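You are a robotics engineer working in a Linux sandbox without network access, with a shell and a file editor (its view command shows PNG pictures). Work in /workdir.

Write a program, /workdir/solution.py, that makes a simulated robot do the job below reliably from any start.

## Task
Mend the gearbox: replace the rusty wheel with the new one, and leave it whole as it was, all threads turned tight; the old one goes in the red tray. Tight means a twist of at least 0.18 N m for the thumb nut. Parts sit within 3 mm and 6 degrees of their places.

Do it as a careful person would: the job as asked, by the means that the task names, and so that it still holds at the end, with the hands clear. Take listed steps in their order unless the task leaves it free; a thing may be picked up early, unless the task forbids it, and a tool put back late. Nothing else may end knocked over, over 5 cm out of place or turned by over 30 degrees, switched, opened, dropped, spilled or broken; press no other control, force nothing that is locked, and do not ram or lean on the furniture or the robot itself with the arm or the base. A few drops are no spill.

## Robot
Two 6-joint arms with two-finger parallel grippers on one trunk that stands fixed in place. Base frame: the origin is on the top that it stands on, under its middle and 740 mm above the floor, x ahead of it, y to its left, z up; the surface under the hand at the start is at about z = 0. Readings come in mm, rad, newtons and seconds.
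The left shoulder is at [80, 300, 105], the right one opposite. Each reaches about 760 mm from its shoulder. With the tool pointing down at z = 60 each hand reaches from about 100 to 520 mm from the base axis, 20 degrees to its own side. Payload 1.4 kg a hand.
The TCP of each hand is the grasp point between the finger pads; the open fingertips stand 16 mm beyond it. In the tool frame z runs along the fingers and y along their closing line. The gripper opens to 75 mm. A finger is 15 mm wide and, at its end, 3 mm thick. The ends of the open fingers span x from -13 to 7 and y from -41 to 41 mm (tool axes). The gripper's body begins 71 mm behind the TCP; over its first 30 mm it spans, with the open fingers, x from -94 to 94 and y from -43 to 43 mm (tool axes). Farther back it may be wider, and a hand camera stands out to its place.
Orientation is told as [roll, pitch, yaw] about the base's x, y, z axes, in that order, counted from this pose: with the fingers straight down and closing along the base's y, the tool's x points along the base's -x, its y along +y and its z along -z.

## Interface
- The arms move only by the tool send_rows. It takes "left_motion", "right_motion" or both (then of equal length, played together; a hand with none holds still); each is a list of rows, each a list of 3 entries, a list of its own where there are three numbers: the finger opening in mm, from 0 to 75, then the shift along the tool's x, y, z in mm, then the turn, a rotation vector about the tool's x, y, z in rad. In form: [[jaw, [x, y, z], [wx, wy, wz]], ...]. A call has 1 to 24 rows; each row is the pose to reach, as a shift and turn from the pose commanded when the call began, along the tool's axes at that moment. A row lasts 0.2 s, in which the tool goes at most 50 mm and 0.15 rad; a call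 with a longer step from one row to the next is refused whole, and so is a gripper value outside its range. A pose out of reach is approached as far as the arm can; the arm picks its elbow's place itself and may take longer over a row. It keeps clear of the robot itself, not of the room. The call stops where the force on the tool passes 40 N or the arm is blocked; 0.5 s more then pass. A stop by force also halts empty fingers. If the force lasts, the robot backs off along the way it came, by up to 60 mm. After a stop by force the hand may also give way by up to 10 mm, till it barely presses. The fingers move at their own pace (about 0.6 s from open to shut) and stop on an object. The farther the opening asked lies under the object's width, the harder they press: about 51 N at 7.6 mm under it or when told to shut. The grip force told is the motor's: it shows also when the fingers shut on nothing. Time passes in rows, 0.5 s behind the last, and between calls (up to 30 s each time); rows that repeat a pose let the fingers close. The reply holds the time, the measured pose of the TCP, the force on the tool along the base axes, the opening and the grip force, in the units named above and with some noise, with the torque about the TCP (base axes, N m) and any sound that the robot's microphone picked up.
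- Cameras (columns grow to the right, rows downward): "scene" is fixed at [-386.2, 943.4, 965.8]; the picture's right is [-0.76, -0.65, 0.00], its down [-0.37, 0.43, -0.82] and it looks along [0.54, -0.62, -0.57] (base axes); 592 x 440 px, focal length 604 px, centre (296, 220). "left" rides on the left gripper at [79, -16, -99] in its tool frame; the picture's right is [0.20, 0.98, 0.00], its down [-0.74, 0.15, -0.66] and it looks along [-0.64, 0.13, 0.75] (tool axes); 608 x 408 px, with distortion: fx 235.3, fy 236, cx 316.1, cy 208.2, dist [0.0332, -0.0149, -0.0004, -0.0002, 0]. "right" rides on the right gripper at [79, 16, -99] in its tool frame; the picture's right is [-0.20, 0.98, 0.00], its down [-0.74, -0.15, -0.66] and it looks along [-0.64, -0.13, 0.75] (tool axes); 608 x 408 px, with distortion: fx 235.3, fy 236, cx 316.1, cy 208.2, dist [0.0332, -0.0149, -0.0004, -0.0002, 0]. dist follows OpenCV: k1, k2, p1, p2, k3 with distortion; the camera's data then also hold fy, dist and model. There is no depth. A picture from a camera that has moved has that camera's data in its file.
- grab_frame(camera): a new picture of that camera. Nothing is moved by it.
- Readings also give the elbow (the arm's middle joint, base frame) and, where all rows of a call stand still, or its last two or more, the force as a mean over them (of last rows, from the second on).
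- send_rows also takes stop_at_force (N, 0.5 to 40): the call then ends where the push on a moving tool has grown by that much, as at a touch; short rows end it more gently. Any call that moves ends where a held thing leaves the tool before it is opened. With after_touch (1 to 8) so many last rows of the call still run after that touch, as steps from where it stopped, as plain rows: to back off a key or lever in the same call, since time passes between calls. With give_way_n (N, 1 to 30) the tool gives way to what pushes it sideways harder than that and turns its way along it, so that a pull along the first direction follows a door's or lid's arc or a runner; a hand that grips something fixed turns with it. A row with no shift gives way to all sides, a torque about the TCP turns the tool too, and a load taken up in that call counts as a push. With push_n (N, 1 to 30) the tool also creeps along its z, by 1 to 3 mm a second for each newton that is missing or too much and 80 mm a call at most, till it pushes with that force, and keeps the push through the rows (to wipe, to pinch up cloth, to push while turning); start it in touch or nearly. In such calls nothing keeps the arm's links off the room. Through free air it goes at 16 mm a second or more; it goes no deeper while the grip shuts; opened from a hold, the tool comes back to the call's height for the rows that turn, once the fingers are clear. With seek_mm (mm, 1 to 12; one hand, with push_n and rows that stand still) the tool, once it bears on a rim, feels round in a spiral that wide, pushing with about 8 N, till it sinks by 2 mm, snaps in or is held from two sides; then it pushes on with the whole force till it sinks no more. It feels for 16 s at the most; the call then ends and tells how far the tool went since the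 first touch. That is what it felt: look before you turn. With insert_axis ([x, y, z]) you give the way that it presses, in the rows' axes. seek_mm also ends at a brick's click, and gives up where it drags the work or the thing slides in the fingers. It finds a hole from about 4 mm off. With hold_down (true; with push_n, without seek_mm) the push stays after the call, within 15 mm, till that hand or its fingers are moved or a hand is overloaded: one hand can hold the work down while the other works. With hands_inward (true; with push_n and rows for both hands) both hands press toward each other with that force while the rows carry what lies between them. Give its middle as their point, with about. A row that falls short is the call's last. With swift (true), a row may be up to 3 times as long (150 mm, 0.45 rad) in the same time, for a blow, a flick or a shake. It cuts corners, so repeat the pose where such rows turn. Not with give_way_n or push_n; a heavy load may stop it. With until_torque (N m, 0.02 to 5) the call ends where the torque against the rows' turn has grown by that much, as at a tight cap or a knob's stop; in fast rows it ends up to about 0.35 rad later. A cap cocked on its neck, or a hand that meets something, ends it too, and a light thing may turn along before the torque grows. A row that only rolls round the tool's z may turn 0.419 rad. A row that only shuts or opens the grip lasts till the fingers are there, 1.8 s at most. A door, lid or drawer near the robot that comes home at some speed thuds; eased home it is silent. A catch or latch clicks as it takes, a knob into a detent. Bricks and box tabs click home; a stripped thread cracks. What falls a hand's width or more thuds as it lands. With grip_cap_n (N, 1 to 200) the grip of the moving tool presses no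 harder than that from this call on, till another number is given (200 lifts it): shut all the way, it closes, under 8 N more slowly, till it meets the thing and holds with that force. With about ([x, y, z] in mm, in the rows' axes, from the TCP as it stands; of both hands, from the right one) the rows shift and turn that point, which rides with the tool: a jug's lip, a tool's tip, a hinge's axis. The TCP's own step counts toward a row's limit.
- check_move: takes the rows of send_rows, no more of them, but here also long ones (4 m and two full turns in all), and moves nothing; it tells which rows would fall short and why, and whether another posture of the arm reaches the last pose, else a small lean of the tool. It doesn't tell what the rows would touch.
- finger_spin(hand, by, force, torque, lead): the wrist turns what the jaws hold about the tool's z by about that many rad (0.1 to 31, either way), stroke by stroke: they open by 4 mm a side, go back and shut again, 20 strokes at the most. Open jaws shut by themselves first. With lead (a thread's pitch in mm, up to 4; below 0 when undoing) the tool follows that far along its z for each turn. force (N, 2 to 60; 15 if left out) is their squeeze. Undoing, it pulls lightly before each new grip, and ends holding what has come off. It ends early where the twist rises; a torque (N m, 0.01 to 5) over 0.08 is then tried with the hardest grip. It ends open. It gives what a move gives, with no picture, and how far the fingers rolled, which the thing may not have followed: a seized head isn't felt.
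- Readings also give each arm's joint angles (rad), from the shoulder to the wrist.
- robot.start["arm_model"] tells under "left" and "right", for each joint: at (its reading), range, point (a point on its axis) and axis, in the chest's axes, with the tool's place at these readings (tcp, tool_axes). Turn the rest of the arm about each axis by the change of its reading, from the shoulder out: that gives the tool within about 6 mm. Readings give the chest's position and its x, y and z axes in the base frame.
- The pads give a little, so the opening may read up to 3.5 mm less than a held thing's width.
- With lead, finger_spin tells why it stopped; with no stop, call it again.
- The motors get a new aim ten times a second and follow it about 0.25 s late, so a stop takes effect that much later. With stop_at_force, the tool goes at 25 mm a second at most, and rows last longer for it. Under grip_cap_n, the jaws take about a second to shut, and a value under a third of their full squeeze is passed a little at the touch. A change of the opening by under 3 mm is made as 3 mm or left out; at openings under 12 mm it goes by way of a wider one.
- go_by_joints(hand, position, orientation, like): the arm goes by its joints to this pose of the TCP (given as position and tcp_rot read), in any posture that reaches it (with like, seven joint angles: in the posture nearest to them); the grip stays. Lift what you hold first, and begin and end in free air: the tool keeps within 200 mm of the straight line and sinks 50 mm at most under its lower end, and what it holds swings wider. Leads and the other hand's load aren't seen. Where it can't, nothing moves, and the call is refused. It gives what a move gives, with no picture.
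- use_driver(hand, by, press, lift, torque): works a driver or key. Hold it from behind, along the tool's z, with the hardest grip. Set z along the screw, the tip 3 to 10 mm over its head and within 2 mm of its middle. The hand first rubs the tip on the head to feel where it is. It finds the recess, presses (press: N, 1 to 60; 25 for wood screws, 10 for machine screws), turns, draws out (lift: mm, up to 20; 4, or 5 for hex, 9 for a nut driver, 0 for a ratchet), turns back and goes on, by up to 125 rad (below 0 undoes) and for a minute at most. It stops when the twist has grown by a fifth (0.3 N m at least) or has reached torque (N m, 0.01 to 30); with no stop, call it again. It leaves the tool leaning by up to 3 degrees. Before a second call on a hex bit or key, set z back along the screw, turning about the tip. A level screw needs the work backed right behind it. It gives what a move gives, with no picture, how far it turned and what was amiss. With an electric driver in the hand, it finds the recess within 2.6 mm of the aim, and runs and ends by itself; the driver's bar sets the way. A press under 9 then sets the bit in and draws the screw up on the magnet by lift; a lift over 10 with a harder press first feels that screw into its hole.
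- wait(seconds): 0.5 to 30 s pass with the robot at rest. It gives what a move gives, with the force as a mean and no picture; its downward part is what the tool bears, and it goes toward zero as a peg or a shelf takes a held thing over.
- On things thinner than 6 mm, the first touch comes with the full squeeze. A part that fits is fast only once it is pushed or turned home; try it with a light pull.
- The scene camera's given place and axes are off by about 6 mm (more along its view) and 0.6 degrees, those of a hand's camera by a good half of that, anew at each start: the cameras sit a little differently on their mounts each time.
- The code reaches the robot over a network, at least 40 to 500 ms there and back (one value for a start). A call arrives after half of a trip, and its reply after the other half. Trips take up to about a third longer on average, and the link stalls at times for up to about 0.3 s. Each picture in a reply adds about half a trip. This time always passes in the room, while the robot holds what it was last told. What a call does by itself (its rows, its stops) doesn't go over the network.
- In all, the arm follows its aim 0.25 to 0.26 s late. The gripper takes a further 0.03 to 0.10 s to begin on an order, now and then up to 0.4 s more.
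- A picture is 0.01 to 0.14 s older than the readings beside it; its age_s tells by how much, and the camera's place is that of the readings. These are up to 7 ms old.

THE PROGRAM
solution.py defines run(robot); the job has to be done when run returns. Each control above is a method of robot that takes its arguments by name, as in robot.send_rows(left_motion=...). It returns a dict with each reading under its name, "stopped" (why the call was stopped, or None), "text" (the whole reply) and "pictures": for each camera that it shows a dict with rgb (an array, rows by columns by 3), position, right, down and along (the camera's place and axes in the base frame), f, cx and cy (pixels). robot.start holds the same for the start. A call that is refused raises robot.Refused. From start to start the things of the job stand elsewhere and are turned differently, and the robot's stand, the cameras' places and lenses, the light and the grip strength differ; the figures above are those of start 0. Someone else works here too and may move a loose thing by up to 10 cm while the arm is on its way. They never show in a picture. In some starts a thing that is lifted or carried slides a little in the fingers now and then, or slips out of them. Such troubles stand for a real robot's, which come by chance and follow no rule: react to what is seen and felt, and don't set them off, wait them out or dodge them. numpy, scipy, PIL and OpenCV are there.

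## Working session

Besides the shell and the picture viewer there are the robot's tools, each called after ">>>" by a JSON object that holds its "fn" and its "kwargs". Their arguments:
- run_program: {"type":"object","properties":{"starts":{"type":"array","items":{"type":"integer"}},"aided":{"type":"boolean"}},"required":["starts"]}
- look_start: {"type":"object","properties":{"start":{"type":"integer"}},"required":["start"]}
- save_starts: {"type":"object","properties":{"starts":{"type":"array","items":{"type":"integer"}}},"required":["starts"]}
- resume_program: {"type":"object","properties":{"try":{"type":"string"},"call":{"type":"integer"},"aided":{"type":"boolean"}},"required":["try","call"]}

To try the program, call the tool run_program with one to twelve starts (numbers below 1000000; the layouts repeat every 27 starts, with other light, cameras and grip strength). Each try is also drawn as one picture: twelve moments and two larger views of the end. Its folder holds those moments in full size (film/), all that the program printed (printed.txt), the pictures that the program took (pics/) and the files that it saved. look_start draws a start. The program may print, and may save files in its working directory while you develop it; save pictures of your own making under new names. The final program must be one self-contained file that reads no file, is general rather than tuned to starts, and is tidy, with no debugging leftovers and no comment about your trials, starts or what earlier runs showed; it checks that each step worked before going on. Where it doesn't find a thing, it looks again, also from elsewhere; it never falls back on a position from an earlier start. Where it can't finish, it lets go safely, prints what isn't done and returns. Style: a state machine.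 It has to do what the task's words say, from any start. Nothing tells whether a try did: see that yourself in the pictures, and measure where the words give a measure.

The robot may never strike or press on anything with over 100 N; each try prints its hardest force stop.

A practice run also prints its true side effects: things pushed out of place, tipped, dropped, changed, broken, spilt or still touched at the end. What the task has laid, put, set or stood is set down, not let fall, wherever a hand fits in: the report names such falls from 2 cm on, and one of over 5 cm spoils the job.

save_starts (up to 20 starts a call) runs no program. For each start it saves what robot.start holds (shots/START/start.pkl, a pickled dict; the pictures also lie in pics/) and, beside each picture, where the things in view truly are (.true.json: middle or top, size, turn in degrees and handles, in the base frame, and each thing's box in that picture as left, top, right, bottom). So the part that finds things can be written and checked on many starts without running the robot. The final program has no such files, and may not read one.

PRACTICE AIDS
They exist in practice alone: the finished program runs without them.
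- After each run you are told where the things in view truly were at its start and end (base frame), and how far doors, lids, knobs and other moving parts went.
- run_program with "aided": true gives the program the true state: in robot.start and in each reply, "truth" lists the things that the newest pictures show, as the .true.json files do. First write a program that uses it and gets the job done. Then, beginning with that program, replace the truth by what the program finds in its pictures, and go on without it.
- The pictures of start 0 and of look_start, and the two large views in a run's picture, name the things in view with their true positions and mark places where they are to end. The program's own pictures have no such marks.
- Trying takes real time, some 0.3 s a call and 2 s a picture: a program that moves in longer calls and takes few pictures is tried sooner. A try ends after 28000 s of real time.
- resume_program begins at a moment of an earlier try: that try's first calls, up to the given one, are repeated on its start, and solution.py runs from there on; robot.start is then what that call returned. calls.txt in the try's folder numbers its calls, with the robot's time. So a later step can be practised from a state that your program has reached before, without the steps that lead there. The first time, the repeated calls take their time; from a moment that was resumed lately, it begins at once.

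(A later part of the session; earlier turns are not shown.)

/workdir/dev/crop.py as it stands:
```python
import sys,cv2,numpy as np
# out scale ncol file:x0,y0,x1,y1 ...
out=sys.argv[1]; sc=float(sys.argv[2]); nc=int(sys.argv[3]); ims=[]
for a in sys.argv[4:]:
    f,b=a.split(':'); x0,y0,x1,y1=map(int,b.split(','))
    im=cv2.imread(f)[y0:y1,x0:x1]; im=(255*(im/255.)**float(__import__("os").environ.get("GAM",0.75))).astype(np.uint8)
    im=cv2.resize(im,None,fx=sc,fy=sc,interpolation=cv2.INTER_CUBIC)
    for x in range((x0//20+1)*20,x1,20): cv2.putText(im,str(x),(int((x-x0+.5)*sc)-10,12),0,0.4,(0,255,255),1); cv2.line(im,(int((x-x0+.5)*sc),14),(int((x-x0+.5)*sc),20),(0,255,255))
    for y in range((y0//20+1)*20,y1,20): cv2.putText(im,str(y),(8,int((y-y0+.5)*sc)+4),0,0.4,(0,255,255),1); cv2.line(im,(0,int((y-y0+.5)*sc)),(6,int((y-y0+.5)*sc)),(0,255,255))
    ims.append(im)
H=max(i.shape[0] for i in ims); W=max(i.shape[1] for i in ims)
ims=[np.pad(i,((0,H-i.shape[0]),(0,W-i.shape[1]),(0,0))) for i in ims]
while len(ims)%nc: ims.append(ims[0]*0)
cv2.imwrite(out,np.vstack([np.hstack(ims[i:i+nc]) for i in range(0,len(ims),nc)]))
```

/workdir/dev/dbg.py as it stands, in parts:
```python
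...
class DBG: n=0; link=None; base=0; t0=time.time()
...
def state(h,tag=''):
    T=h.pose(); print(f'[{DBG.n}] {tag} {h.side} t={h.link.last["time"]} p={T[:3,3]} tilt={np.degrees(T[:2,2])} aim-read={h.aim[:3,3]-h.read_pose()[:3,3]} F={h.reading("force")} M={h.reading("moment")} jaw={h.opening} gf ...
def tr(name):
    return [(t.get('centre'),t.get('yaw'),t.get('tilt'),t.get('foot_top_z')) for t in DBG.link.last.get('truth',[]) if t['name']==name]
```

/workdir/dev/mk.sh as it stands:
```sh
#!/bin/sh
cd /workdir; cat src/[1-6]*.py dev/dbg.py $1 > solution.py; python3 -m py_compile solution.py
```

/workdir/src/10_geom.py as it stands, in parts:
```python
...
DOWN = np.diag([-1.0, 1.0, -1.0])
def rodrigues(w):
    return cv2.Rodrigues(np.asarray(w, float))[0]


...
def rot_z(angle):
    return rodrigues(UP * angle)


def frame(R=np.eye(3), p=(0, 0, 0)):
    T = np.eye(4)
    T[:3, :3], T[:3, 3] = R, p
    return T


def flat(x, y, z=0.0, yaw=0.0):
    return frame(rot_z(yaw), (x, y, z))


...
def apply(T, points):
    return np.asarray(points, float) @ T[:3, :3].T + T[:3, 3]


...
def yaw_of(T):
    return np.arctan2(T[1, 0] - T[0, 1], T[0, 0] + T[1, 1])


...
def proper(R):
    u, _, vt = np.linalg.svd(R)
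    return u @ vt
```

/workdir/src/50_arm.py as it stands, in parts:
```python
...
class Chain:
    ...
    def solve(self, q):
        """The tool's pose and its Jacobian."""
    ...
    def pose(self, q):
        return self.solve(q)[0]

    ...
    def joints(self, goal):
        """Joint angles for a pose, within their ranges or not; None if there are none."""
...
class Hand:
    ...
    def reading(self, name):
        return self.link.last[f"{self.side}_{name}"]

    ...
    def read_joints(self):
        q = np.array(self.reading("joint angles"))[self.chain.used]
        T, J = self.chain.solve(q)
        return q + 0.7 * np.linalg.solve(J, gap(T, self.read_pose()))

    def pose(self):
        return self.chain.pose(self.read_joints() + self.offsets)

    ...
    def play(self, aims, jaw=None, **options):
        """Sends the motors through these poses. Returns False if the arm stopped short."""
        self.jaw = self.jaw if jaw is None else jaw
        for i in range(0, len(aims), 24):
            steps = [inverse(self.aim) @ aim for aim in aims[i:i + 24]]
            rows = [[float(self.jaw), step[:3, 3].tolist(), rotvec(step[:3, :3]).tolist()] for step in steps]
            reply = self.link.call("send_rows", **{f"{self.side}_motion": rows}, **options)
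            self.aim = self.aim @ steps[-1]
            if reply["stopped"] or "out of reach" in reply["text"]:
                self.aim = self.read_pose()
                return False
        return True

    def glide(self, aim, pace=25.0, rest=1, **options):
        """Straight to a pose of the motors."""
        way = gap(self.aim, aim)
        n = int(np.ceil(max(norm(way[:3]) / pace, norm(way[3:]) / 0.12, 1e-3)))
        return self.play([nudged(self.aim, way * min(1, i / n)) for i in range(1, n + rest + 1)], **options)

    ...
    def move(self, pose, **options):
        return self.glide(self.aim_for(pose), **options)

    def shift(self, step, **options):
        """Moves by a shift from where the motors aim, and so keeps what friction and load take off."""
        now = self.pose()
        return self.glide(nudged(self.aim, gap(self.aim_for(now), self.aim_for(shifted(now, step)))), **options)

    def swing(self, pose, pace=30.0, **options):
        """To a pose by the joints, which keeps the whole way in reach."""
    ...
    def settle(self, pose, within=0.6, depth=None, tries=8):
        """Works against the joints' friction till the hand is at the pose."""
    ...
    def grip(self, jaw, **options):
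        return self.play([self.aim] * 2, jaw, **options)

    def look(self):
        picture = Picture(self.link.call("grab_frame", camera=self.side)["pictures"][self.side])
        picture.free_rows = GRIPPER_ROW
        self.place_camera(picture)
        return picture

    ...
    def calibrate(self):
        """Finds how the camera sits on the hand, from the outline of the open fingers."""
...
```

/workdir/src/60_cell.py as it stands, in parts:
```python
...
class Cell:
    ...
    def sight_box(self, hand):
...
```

View /tmp/g.png

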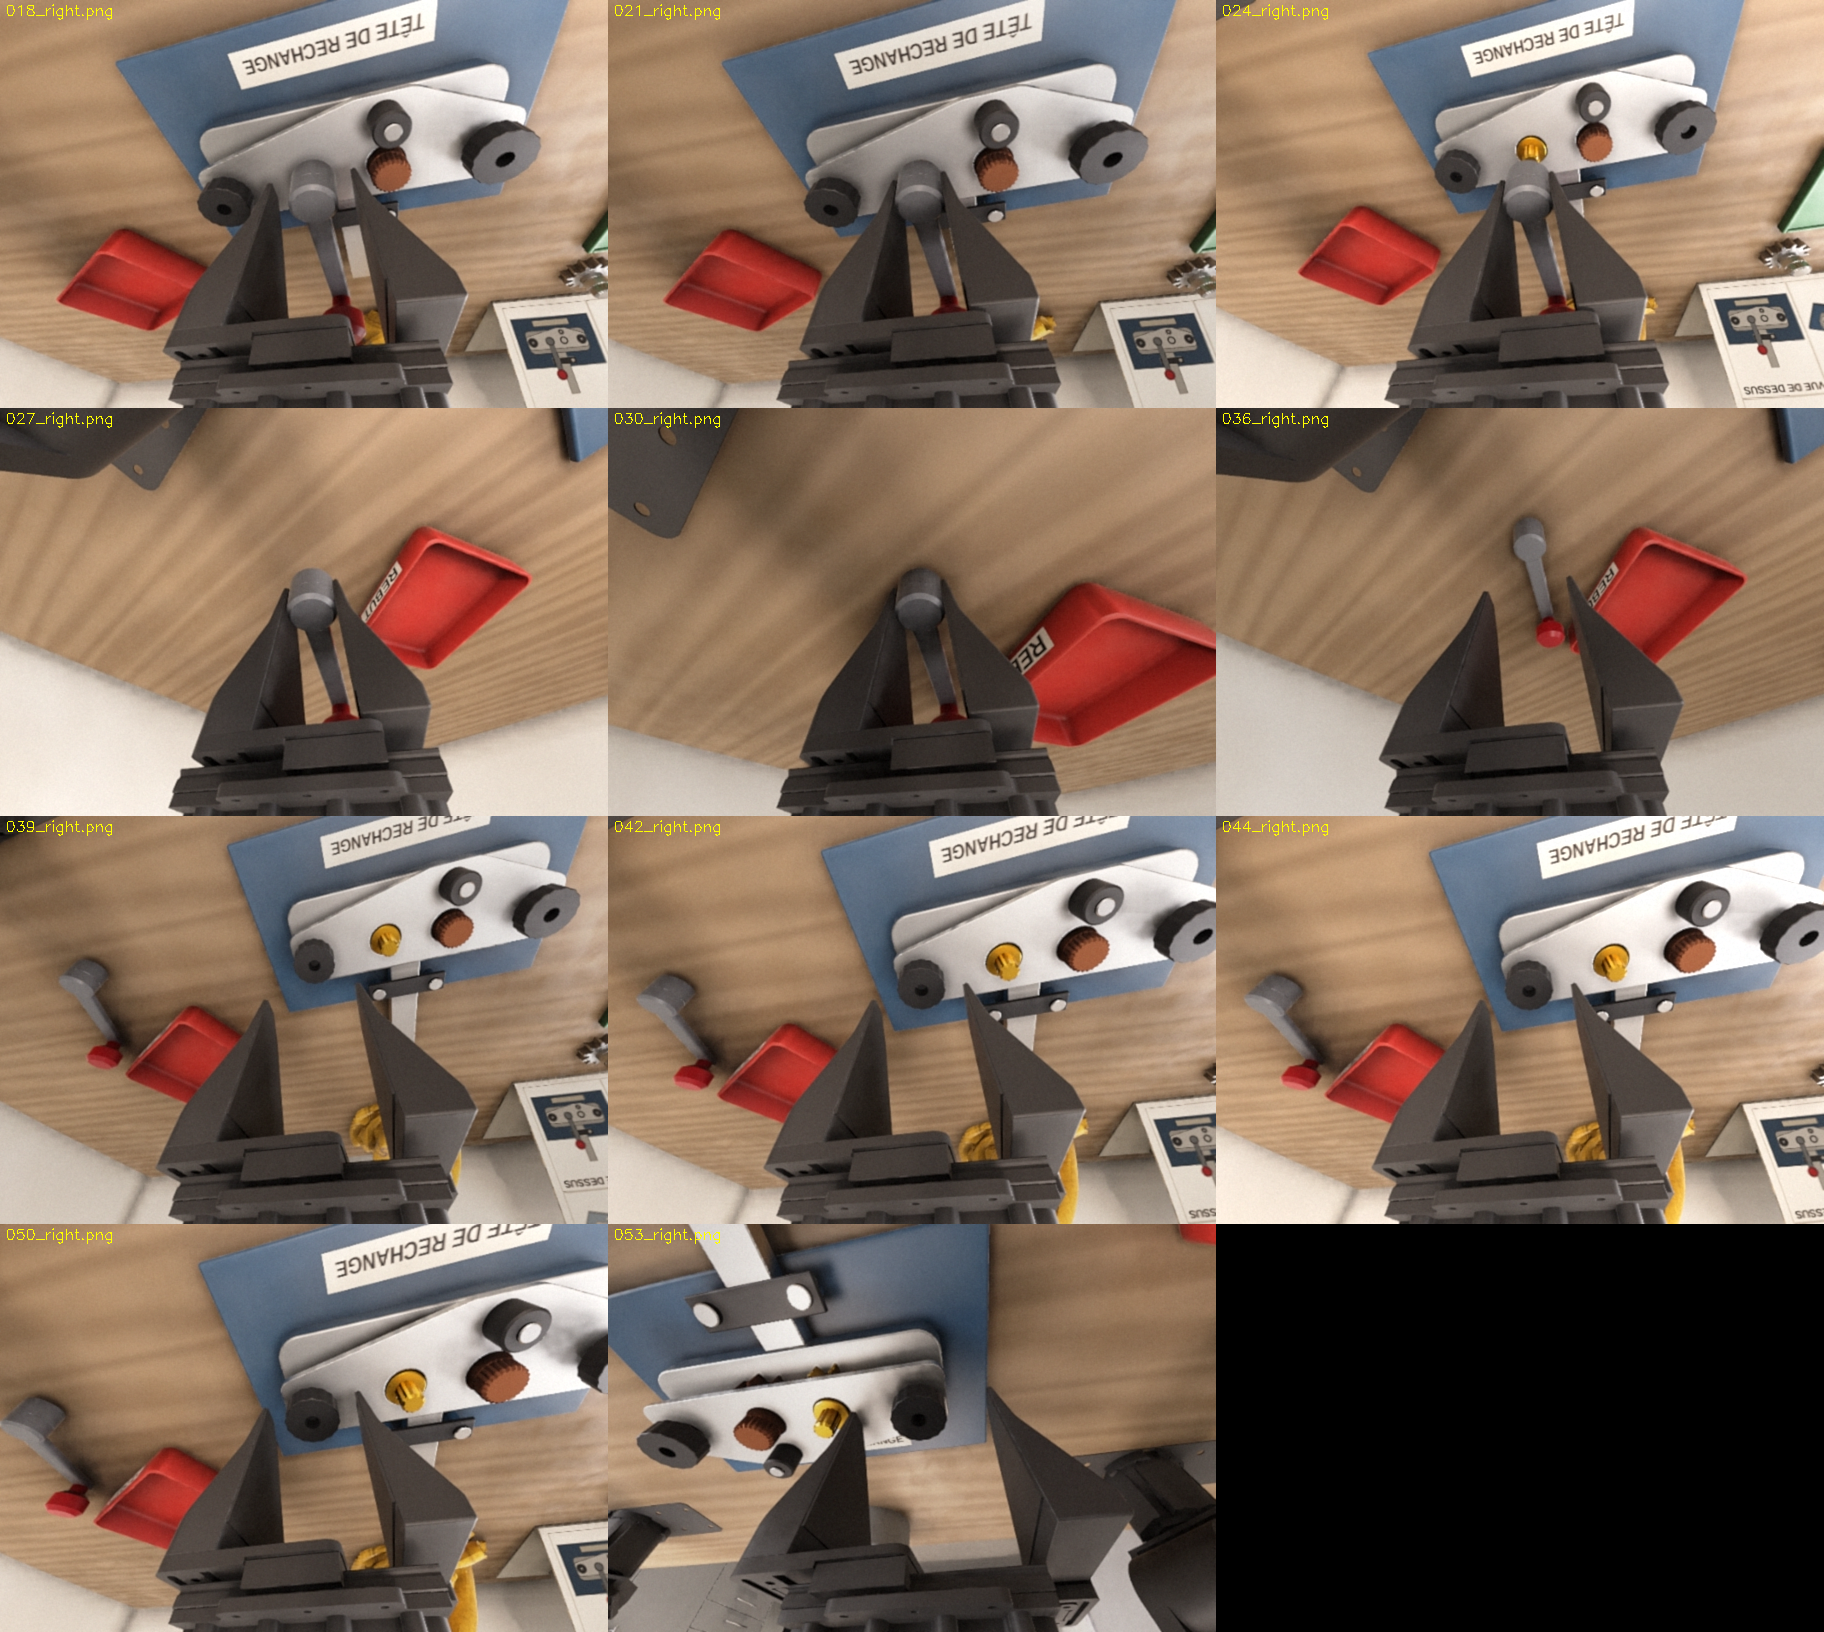

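```bash
cd /workdir/runs/009_start0/pics; python3 /workdir/dev/crop.py /tmp/g.png 7 3 050_right.png:370,130,450,210 053_right.png:180,150,260,230 044_right.png:355,105,435,185 050_right.png:460,115,540,195 053_right.png:120,130,200,210 050_right.png:275,150,355,230; cat /workdir/shots/0/pics/*scene.true.json 2>/dev/null | head -c 3000; ls /workdir/shots/0 /workdir/shots/0/pics
```

```text
{"time_s": 0.0, "things": [{"name": "gearbox housing", "centre": [251.0, -32.0, 29.0], "size": [240.0, 225.0, 58.0], "yaw": -91.0, "tilt": 0, "foot_top_z": [0.0, 58.0], "box": [320, 244, 423, 320]}, {"name": "new wheel", "centre": [442.0, 218.0, 17.0], "size": [48.0, 48.0, 34.0], "yaw": 31.0, "tilt": 0, "foot_top_z": [0.0, 34.0], "box": [221, 277, 241, 297]}, {"name": "gear cover", "centre": [205.0, -31.0, 53.0], "size": [180.0, 60.0, 23.0], "yaw": -91.0, "tilt": 0, "foot_top_z": [42.0, 65.0], "box": [343, 249, 398, 289]}, {"name": "thumb nut", "centre": [215.0, 43.0, 55.0], "size": [30.0, 30.0, 17.0], "yaw": -91.0, "tilt": 0, "foot_top_z": [47.0, 64.0], "box": [347, 272, 360, 284]}, {"name": "thumb nut", "centre": [212.0, -105.0, 55.0], "size": [30.0, 30.0, 17.0], "yaw": -91.0, "tilt": 0, "foot_top_z": [46.0, 63.0], "box": [384, 244, 396, 255]}, {"name": "crank", "centre": [263.0, -54.0, 76.0], "size": [53.0, 121.0, 54.0], "yaw": -76.0, "tilt": 0, "foot_top_z": [49.0, 103.0], "box": [340, 226, 383, 265]}, {"name": "rusty wheel", "centre": [214.0, -10.0, 45.0], "size": [48.0, 48.0, 34.0], "yaw": -91.0, "tilt": 0, "foot_top_z": [28.0, 62.0], "box": [362, 264, 371, 274]}, {"name": "scrap", "top": [333.0, -290.0, 4.0], "size": [134.0, 104.0], "yaw": -62.0}, {"name": "red tray", "centre": [333.0, -290.0, 16.0], "size": [140.0, 110.0, 32.0], "yaw": -62.0, "tilt": 0, "foot_top_z": [0.0, 32.0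], "box": [367, 194, 412, 234]}, {"name": "green parts tray", "centre": [340.0, 260.0, 6.0], "size": [130.0, 110.0, 11.0], "yaw": -90.0, "tilt": 0, "foot_top_z": [0.0, 11.0], "box": [211, 292, 286, 347]}, {"name": "opener leaflet", "centre": [599.0, 339.0, 133.0], "size": [420.0, 193.0, 265.0], "yaw": -91.0, "tilt": 0, "foot_top_z": [0.0, 265.0], "box": [29, 152, 241, 354]}, {"name": "yellow t-shirt", "centre": [568.0, -33.0, 38.0], "corners": [[468.0, 39.0, 10.0], [593.0, -129.0, 7.0], [671.0, -104.0, 7.0], [550.0, 79.0, 9.0]], "top_z": 135.0, "own_corners": [[653.0, -44.0, 2.0], [563.0, -60.0, 2.0], [550.0, 67.0, 1.0], [625.0, -108.0, 2.0]], "lies_open": 0.17, "neck": [479.0, 27.0, 1.0], "box": [234, 206, 284, 244]}]}/workdir/shots/0:
pics
start.pkl

/workdir/shots/0/pics:
000_left.json
000_left.png
000_left.true.json
000_right.json
000_right.png
000_right.true.json
000_scene.json
000_scene.png
000_scene.true.json
```

View /tmp/g.png

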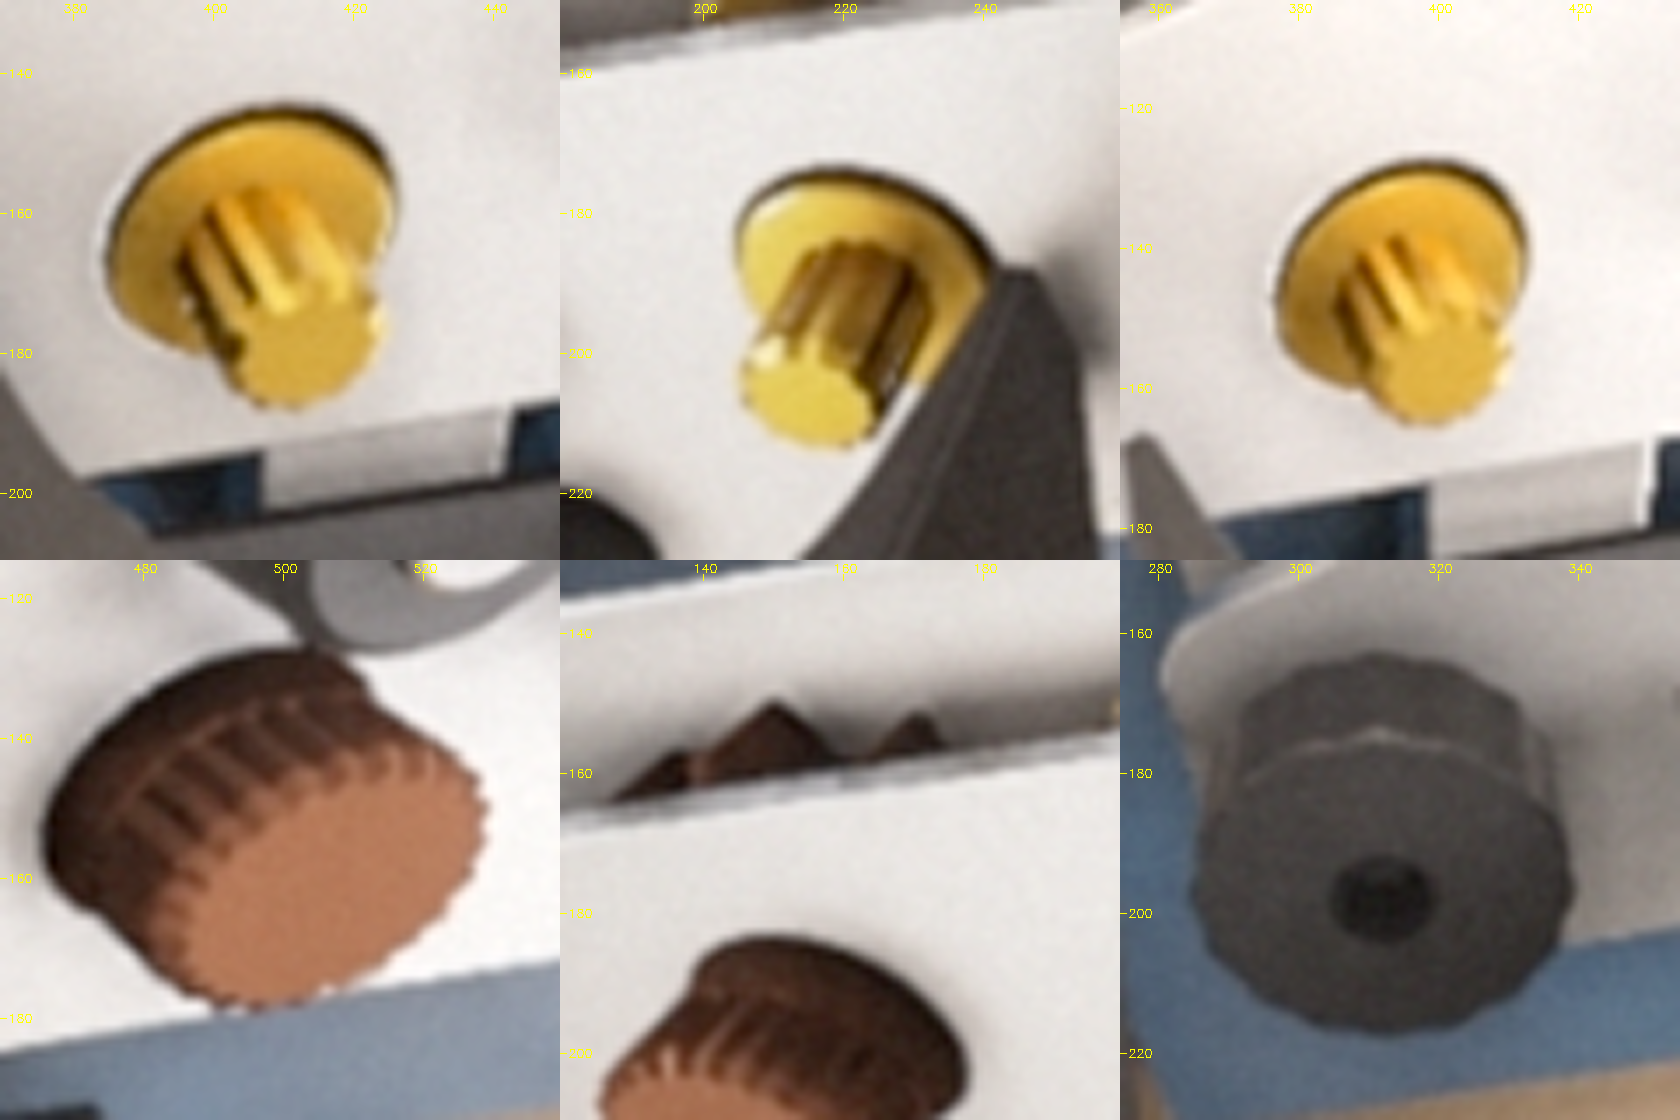

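```bash
cd /workdir && cat > dev/x2.py <<'EOF'
def tool(p,yaw,pitch=0): return frame(rot_z(yaw)@rodrigues([0,pitch,0])@DOWN,p)
def roll_to(h,q6,pace=0.4,rise=0,**k):
    q=h.chain.joints(h.aim); T,J=h.chain.solve(q); s=np.sign(J[3:,5]@T[:3,2]); d=(q6-q[5]*s)
    n=int(np.ceil(abs(d)/pace))
    return h.play([h.aim@flat(0,0,-rise*i/n,d*i/n) for i in range(1,n+1)],**k)
def run(robot):
    c=Cell(robot); L,R=c.left,c.right
    print(R.chain.range, R.chain.axes)
    DBG.extra=lambda: dict(box=c.box)
    for h,sg in((L,1),(R,-1)):
        print(h.calibrate(),h.camera[:3,3])
        h.swing(tool([260,190*sg,165],-sg*1.2,-.15)); c.sight_box(h)
    by=yaw_of(c.box)+np.pi/2
    def over(h,u,v,z,yaw=0,tol=1.):
        for k in range(2):
            T=tool(apply(c.box,[u,v,z]),by+yaw); h.move(T); h.settle(T,tol); c.sight_box(h)
        state(h,'over')
    def to(h,u,v,z,yaw=0,**k):
        T=tool(apply(c.box,[u,v,z]),by+yaw); h.move(T,pace=10); h.settle(T,**k); state(h,'at')
    def put(h,p,yaw,z,jaw,zc=110):
        h.swing(tool([*p,zc],yaw)); h.look(); h.move(tool([*p,z+8],yaw)); h.settle(tool([*p,z+6],yaw),1.5); state(h,'pre'); h.shift([0,0,-10],pace=3); state(h,'down'); h.look(); h.grip(jaw); h.look(); h.shift([0,0,25],pace=10); h.look(); h.move(tool([*p,zc],yaw)); h.look()
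    L.swing(tool([200,330,150],0))
    R.swing(tool(apply(c.box,[21,0,140]),by),jaw=45); c.sight_box(R); over(R,21.3,0,105); to(R,21.3,0,70)
    R.grip(0); R.shift([0,0,40],pace=5); state(R,'pull')
    c.crank.mounted=None
    put(R,[200,-400],by-0.5,21,45); print(tr('crank'))
    for h,n,p in((R,c.nuts[1],[190,-220]),(L,c.nuts[0],[190,200])):
        u=n.seat[0,3]
        h.swing(tool(apply(c.box,[u,0,120]),by),jaw=42); c.sight_box(h); over(h,u,0,90); to(h,u,0,66)
        for k in range(20):
            roll_to(h,1.9,jaw=42); h.grip(0); z0=h.pose()[2,3]; state(h,f'grip{k}')
            if k==0:
                for j in range(8): roll_to(h,1.9-.05*(j+1),0.05); print(h.read_joints()[5].round(3),h.reading('moment'))
            roll_to(h,-1.9,rise=1.0); state(h,'rolled'); h.look(); print(tr('thumb nut'))
            if k>2:
                a=h.aim; h.shift([0,0,8],pace=4); state(h,'pull')
                if h.pose()[2,3]-z0>6: break
                h.glide(a)
            h.grip(42)
        h.shift([0,0,20],pace=10); h.look(); n.mounted=None; zz=h.pose()[2,3]; print(tr('thumb nut'),zz)
        h.move(tool(apply(c.box,[u,0,110]),by)) if False else None
        put(h,p,0,20,45); print(tr('thumb nut'))
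        h.swing(tool([200,330*np.sign(p[1]),150],0))
    h=L
    h.swing(tool(apply(c.box,[-21.2,-26,120]),by),jaw=34); c.sight_box(h); over(h,-21.2,-26,90); to(h,-21.2,-26,66); h.look()
    h.grip(0); state(h,'cover grip'); h.look()
    for k in range(4): h.shift([0,0,8],pace=3); state(h,'up'); h.look(); print(tr('gear cover'))
    c.cover.mounted=None
    h.shift([0,0,15]); put(h,[180,290],by,24,34); print(tr('gear cover'))
    h.swing(tool(apply(c.box,[-21,0,120]),by),jaw=70)
    for yaw,z,u in((0,110,-21),(0,80,-21),(-1,80,-21),(-2,80,-21),(-2.8,80,-21),(-2,85,-74),(-1,85,-74),(-1,85,30),(0.7,85,0)):
        h.swing(tool(apply(c.box,[u,0,z]),by+yaw)); c.sight_box(h)
    h.swing(tool(apply(c.box,[-21,0,100]),by),jaw=36); over(h,-21,0,90); to(h,-21,0,66); h.grip(0); state(h,'wheel grip'); h.look()
    for k in range(4): h.shift([0,0,8],pace=3); state(h,'up'); h.look(); print(tr('rusty wheel'))
    c.old.mounted=None
    h.shift([0,0,10]); put(h,[330,120],0,38,40); print(tr('rusty wheel'))
    h.swing(tool(apply(c.box,[-21,0,120]),by),jaw=70)
    for yaw,z,u in((0,110,-21),(0,75,-21),(-1,75,-21),(-2,75,-21),(-2.8,75,-21),(-2,75,-60),(-1,75,-60),(-1,80,30),(0.7,80,0)):
        h.swing(tool(apply(c.box,[u,0,z]),by+yaw)); c.sight_box(h)
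EOF
sh dev/mk.sh dev/x2.py
```

```text
(no output)
```

>>> {"fn": "run_program", "kwargs": {"starts": [0], "aided": true}}

```text
start 0: the program crashed; ended at 65 s after 54 calls; force stops 0; side effects: oh nut1 is still touched; picture: runs/010_start0/film.png
truly, at the start (base frame, mm): gearbox housing middle [251.0, -32.0, 29.0], turned -91.0 degrees; new wheel middle [442.0, 218.0, 17.0], turned 31.0 degrees; gear cover middle [205.0, -31.0, 53.0], turned -91.0 degrees; thumb nut middle [215.0, 43.0, 55.0], turned -91.0 degrees; thumb nut middle [212.0, -105.0, 55.0], turned -91.0 degrees; crank middle [263.0, -54.0, 76.0], turned -76.0 degrees; rusty wheel middle [214.0, -10.0, 45.0], turned -91.0 degrees; scrap top [333.0, -290.0, 4.0], turned -62.0 degrees; red tray middle [333.0, -290.0, 16.0], turned -62.0 degrees; green parts tray middle [340.0, 260.0, 6.0], turned -90.0 degrees; opener leaflet middle [599.0, 339.0, 133.0], turned -91.0 degrees; yellow t-shirt middle [568.0, -33.0, 38.0], its own corners (two of the hem, then the upper outer ends) [[653.0, -44.0, 2.0], [563.0, -60.0, 2.0], [550.0, 67.0, 1.0], [625.0, -108.0, 2.0]], the middle of its top edge [479.0, 27.0, 1.0], 17% lying open
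truly, at the end (base frame, mm): gearbox housing middle [251.0, -32.0, 29.0], turned -91.0 degrees; brass gear middle [213.0, -53.0, 46.0], turned -75.0 degrees; new wheel middle [442.0, 218.0, 17.0], turned 31.0 degrees; gear cover middle [205.0, -31.0, 53.0], turned -91.0 degrees; thumb nut middle [215.0, 43.0, 55.0], turned -91.0 degrees; thumb nut middle [212.0, -105.0, 56.0], turned 122.0 degrees; crank middle [241.0, -426.0, 19.0], turned -109.0 degrees; rusty wheel middle [214.0, -10.0, 45.0], turned -91.0 degrees; scrap top [333.0, -290.0, 4.0], turned -62.0 degrees; green parts tray middle [340.0, 260.0, 6.0], turned -90.0 degrees; red tray middle [333.0, -290.0, 16.0], turned -62.0 degrees; yellow t-shirt middle [568.0, -33.0, 38.0], its own corners (two of the hem, then the upper outer ends) [[653.0, -44.0, 2.0], [563.0, -60.0, 2.0], [550.0, 67.0, 1.0], [625.0, -108.0, 2.0]], the middle of its top edge [479.0, 27.0, 1.0], 17% lying open; opener leaflet middle [599.0, 339.0, 133.0], turned -91.0 degrees
0.04] aim-read=[-0.54 -0.27 -0.29] F=[0.7, 0.4, 0.2] M=[-0.03, 0.0, 0.03] jaw=42.0 gf=0.0
[38] at right t=47.3 p=[ 214.28 -107.04   65.39] tilt=[0.05 0.03] aim-read=[-0.15 -0.52 -0.95] F=[0.4, 0.4, 0.6] M=[-0.01, -0.02, -0.02] jaw=42.0 gf=0.1
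[40] grip0 right t=50.1 p=[ 213.91 -105.35   65.48] tilt=[0.16 0.1 ] aim-read=[-1.95 -1.02 -0.65] F=[1.7, 1.7, 0.2] M=[-0.17, 0.17, 0.08] jaw=28.7 gf=50.7
1.862 [-0.15, 0.3, -0.08]
1.819 [-0.26, 0.58, -0.12]
1.758 [0.33, -0.1, -0.14]
1.714 [-0.06, 0.23, -0.14]
1.666 [0.09, 0.18, -0.08]
1.618 [-0.47, 0.39, 0.01]
1.562 [0.01, -0.14, -0.08]
1.513 [-0.22, -0.21, -0.09]
[49] rolled right t=59.6 p=[ 215.02 -106.44   67.57] tilt=[-0.39 -1.02] aim-read=[ 0.82  5.24 -0.14] F=[0.3, -2.0, -0.3] M=[0.71, -0.51, -0.1] jaw=29.0 gf=50.3
[([215.0, 43.0, 55.0], -91.0, 0, [46.0, 64.0]), ([212.0, -105.0, 56.0], 122.0, 0, [47.0, 64.0])]
[53] grip1 right t=65.1 p=[ 213.52 -105.64   65.14] tilt=[-0.05 -0.05] aim-read=[-1.08 -1.56  0.56] F=[1.3, 0.7, -0.3] M=[-0.08, 0.05, 0.05] jaw=28.3 gf=50.6
Traceback (most recent call last):
  File "solution.py", line 623, in call
    reply = getattr(self.robot, name)(**arguments)
Refused: -1539.467140539664 is not a number from -1500 to 1500

The above exception was the direct cause of the following exception:

Traceback (most recent call last):
  File "solution.py", line 776, in run
    roll_to(h,-1.9,rise=1.0); state(h,'rolled'); h.look(); print(tr('thumb nut'))
    ~~~~~~~^^^^^^^^^^^^^^^^^
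  File "solution.py", line 747, in roll_to
    return h.play([h.aim@flat(0,0,-rise*i/n,d*i/n) for i in range(1,n+1)],**k)
           ~~~~~~^^^^^^^^^^^^^^^^^^^^^^^^^^^^^^^^^^^^^^^^^^^^^^^^^^^^^^^^^^^^^
  File "solution.py", line 531, in play
    reply = self.link.call("send_rows", **{f"{self.side}_motion": rows}, **options)
  File "solution.py", line 727, in call
    r=_call(self,name,**a); DBG.n+=1; DBG.link=self
  File "solution.py", line 625, in call
    raise Trouble(f"{name} was refused: {refusal}") from refusal
<run_path>.Trouble: send_rows was refused: -1539.467140539664 is not a number from -1500 to 1500
```

```bash
cd /workdir && python3 - <<'EOF'
s=open('src/50_arm.py').read()
s=s.replace("""            self.aim = self.aim @ steps[-1]
""","""            last = aims[i:i + 24][-1]
            self.aim = frame(proper(last[:3, :3]), last[:3, 3])
""")
open('src/50_arm.py','w').write(s)
EOF
sh dev/mk.sh dev/x2.py
```

```text
(no output)
```

>>> {"fn": "run_program", "kwargs": {"starts": [0], "aided": true}}

```text
start 0: the program crashed; ended at 363 s after 279 calls; force stops 0; side effects: none; picture: runs/011_start0/film.png
truly, at the start (base frame, mm): gearbox housing middle [251.0, -32.0, 29.0], turned -91.0 degrees; new wheel middle [442.0, 218.0, 17.0], turned 31.0 degrees; gear cover middle [205.0, -31.0, 53.0], turned -91.0 degrees; thumb nut middle [215.0, 43.0, 55.0], turned -91.0 degrees; thumb nut middle [212.0, -105.0, 55.0], turned -91.0 degrees; crank middle [263.0, -54.0, 76.0], turned -76.0 degrees; rusty wheel middle [214.0, -10.0, 45.0], turned -91.0 degrees; scrap top [333.0, -290.0, 4.0], turned -62.0 degrees; red tray middle [333.0, -290.0, 16.0], turned -62.0 degrees; green parts tray middle [340.0, 260.0, 6.0], turned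 -90.0 degrees; opener leaflet middle [599.0, 339.0, 133.0], turned -91.0 degrees; yellow t-shirt middle [568.0, -33.0, 38.0], its own corners (two of the hem, then the upper outer ends) [[653.0, -44.0, 2.0], [563.0, -60.0, 2.0], [550.0, 67.0, 1.0], [625.0, -108.0, 2.0]], the middle of its top edge [479.0, 27.0, 1.0], 17% lying open
truly, at the end (base frame, mm): gearbox housing middle [286.0, 85.0, 29.0], turned -119.0 degrees; brass gear middle [243.0, 85.0, 46.0], turned -104.0 degrees; new wheel middle [442.0, 218.0, 17.0], turned 31.0 degrees; gear cover middle [225.0, 138.0, 73.0], turned -147.0 degrees; thumb nut middle [289.0, 168.0, 62.0], turned -122.0 degrees; thumb nut middle [189.0, -217.0, 9.0], turned 123.0 degrees; crank middle [242.0, -425.0, 19.0], turned -109.0 degrees; rusty wheel middle [263.0, 121.0, 45.0], turned -120.0 degrees; scrap top [333.0, -290.0, 4.0], turned -62.0 degrees; red tray middle [333.0, -290.0, 16.0], turned -62.0 degrees; green parts tray middle [354.0, 278.0, 6.0], turned -96.0 degrees; yellow t-shirt middle [568.0, -33.0, 38.0], its own corners (two of the hem, then the upper outer ends) [[653.0, -44.0, 2.0], [563.0, -60.0, 2.0], [550.0, 67.0, 1.0], [625.0, -108.0, 2.0]], the middle of its top edge [479.0, 27.0, 1.0], 17% lying open
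[-0.14 -0.01] aim-read=[ 0.24 -1.08  2.27] F=[-0.4, 1.1, -2.2] M=[-0.04, 0.02, 0.0] jaw=16.8 gf=51.1
[([205.0, -30.0, 56.0], -91.0, 0, [44.0, 68.0])]
[258] up left t=341.6 p=[187.88  -8.07  72.85] tilt=[-0.33  0.46] aim-read=[ 0.72 -0.75  6.36] F=[-1.1, 1.7, -4.0] M=[-0.16, 0.08, 0.0] jaw=16.8 gf=50.9
[([205.0, -30.0, 60.0], -91.0, 1, [47.0, 72.0])]
[260] up left t=343.3 p=[187.94  -7.83  73.35] tilt=[-0.78  1.29] aim-read=[ 0.71 -0.92 13.86] F=[-1.5, 2.6, -7.9] M=[-0.41, 0.2, 0.01] jaw=16.8 gf=51.0
[([205.0, -31.0, 60.0], -91.0, 1, [47.0, 72.0])]
[262] up left t=345.0 p=[188.68  -8.32  75.13] tilt=[-0.79  1.62] aim-read=[-0.01 -0.69 20.25] F=[-2.2, 4.5, -12.3] M=[-0.56, 0.17, -0.03] jaw=17.1 gf=50.8
[([206.0, -31.0, 60.0], -91.0, 2, [48.0, 73.0])]
   [265] send_rows: stopped in row 12 (left hand): the held thing left the tool; the commanded pose is now the measured one
   [267] send_rows: left hand out of reach, approached as far as the arm can: row 3 (row 3: the arm would meet the robot's body; short by 4.0 mm and 0.0 rad)
   [268] send_rows: left hand out of reach, approached as far as the arm can: row 1 (row 1: the arm would meet the robot's body; short by 14.0 mm and 0.0 rad)
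[268] pre left t=352.2 p=[188.88 277.15  57.88] tilt=[-0.46 -0.29] aim-read=[0. 0. 0.] F=[1.0, -0.7, 0.2] M=[0.01, 0.01, 0.0] jaw=0.0 gf=34.2
   [269] send_rows: left hand out of reach, approached as far as the arm can: row 2 (row 2: the arm would meet the robot's body; short by 4.0 mm and 0.0 rad)
[269] down left t=353.3 p=[188.05 277.32  56.28] tilt=[-0.57 -0.29] aim-read=[0. 0. 0.] F=[1.1, -1.3, 0.8] M=[0.04, -0.02, 0.01] jaw=0.0 gf=34.8
[([225.0, 138.0, 73.0], -147.0, 23, [31.0, 116.0])]
Traceback (most recent call last):
  File "solution.py", line 795, in run
    h.swing(tool(apply(c.box,[u,0,z]),by+yaw)); c.sight_box(h)
                                                ~~~~~~~~~~~^^^
  File "solution.py", line 691, in sight_box
    self.reckon(hand)
    ~~~~~~~~~~~^^^^^^
  File "solution.py", line 705, in reckon
    e = offsets(self.box, hand, q, relative)
  File "solution.py", line 699, in offsets
    return hand.chain.joints(box @ relative) - q
           ~~~~~~~~~~~~~~~~~~~~~~~~~~~~~~~~~~^~~
TypeError: unsupported operand type(s) for -: 'NoneType' and 'float'
```

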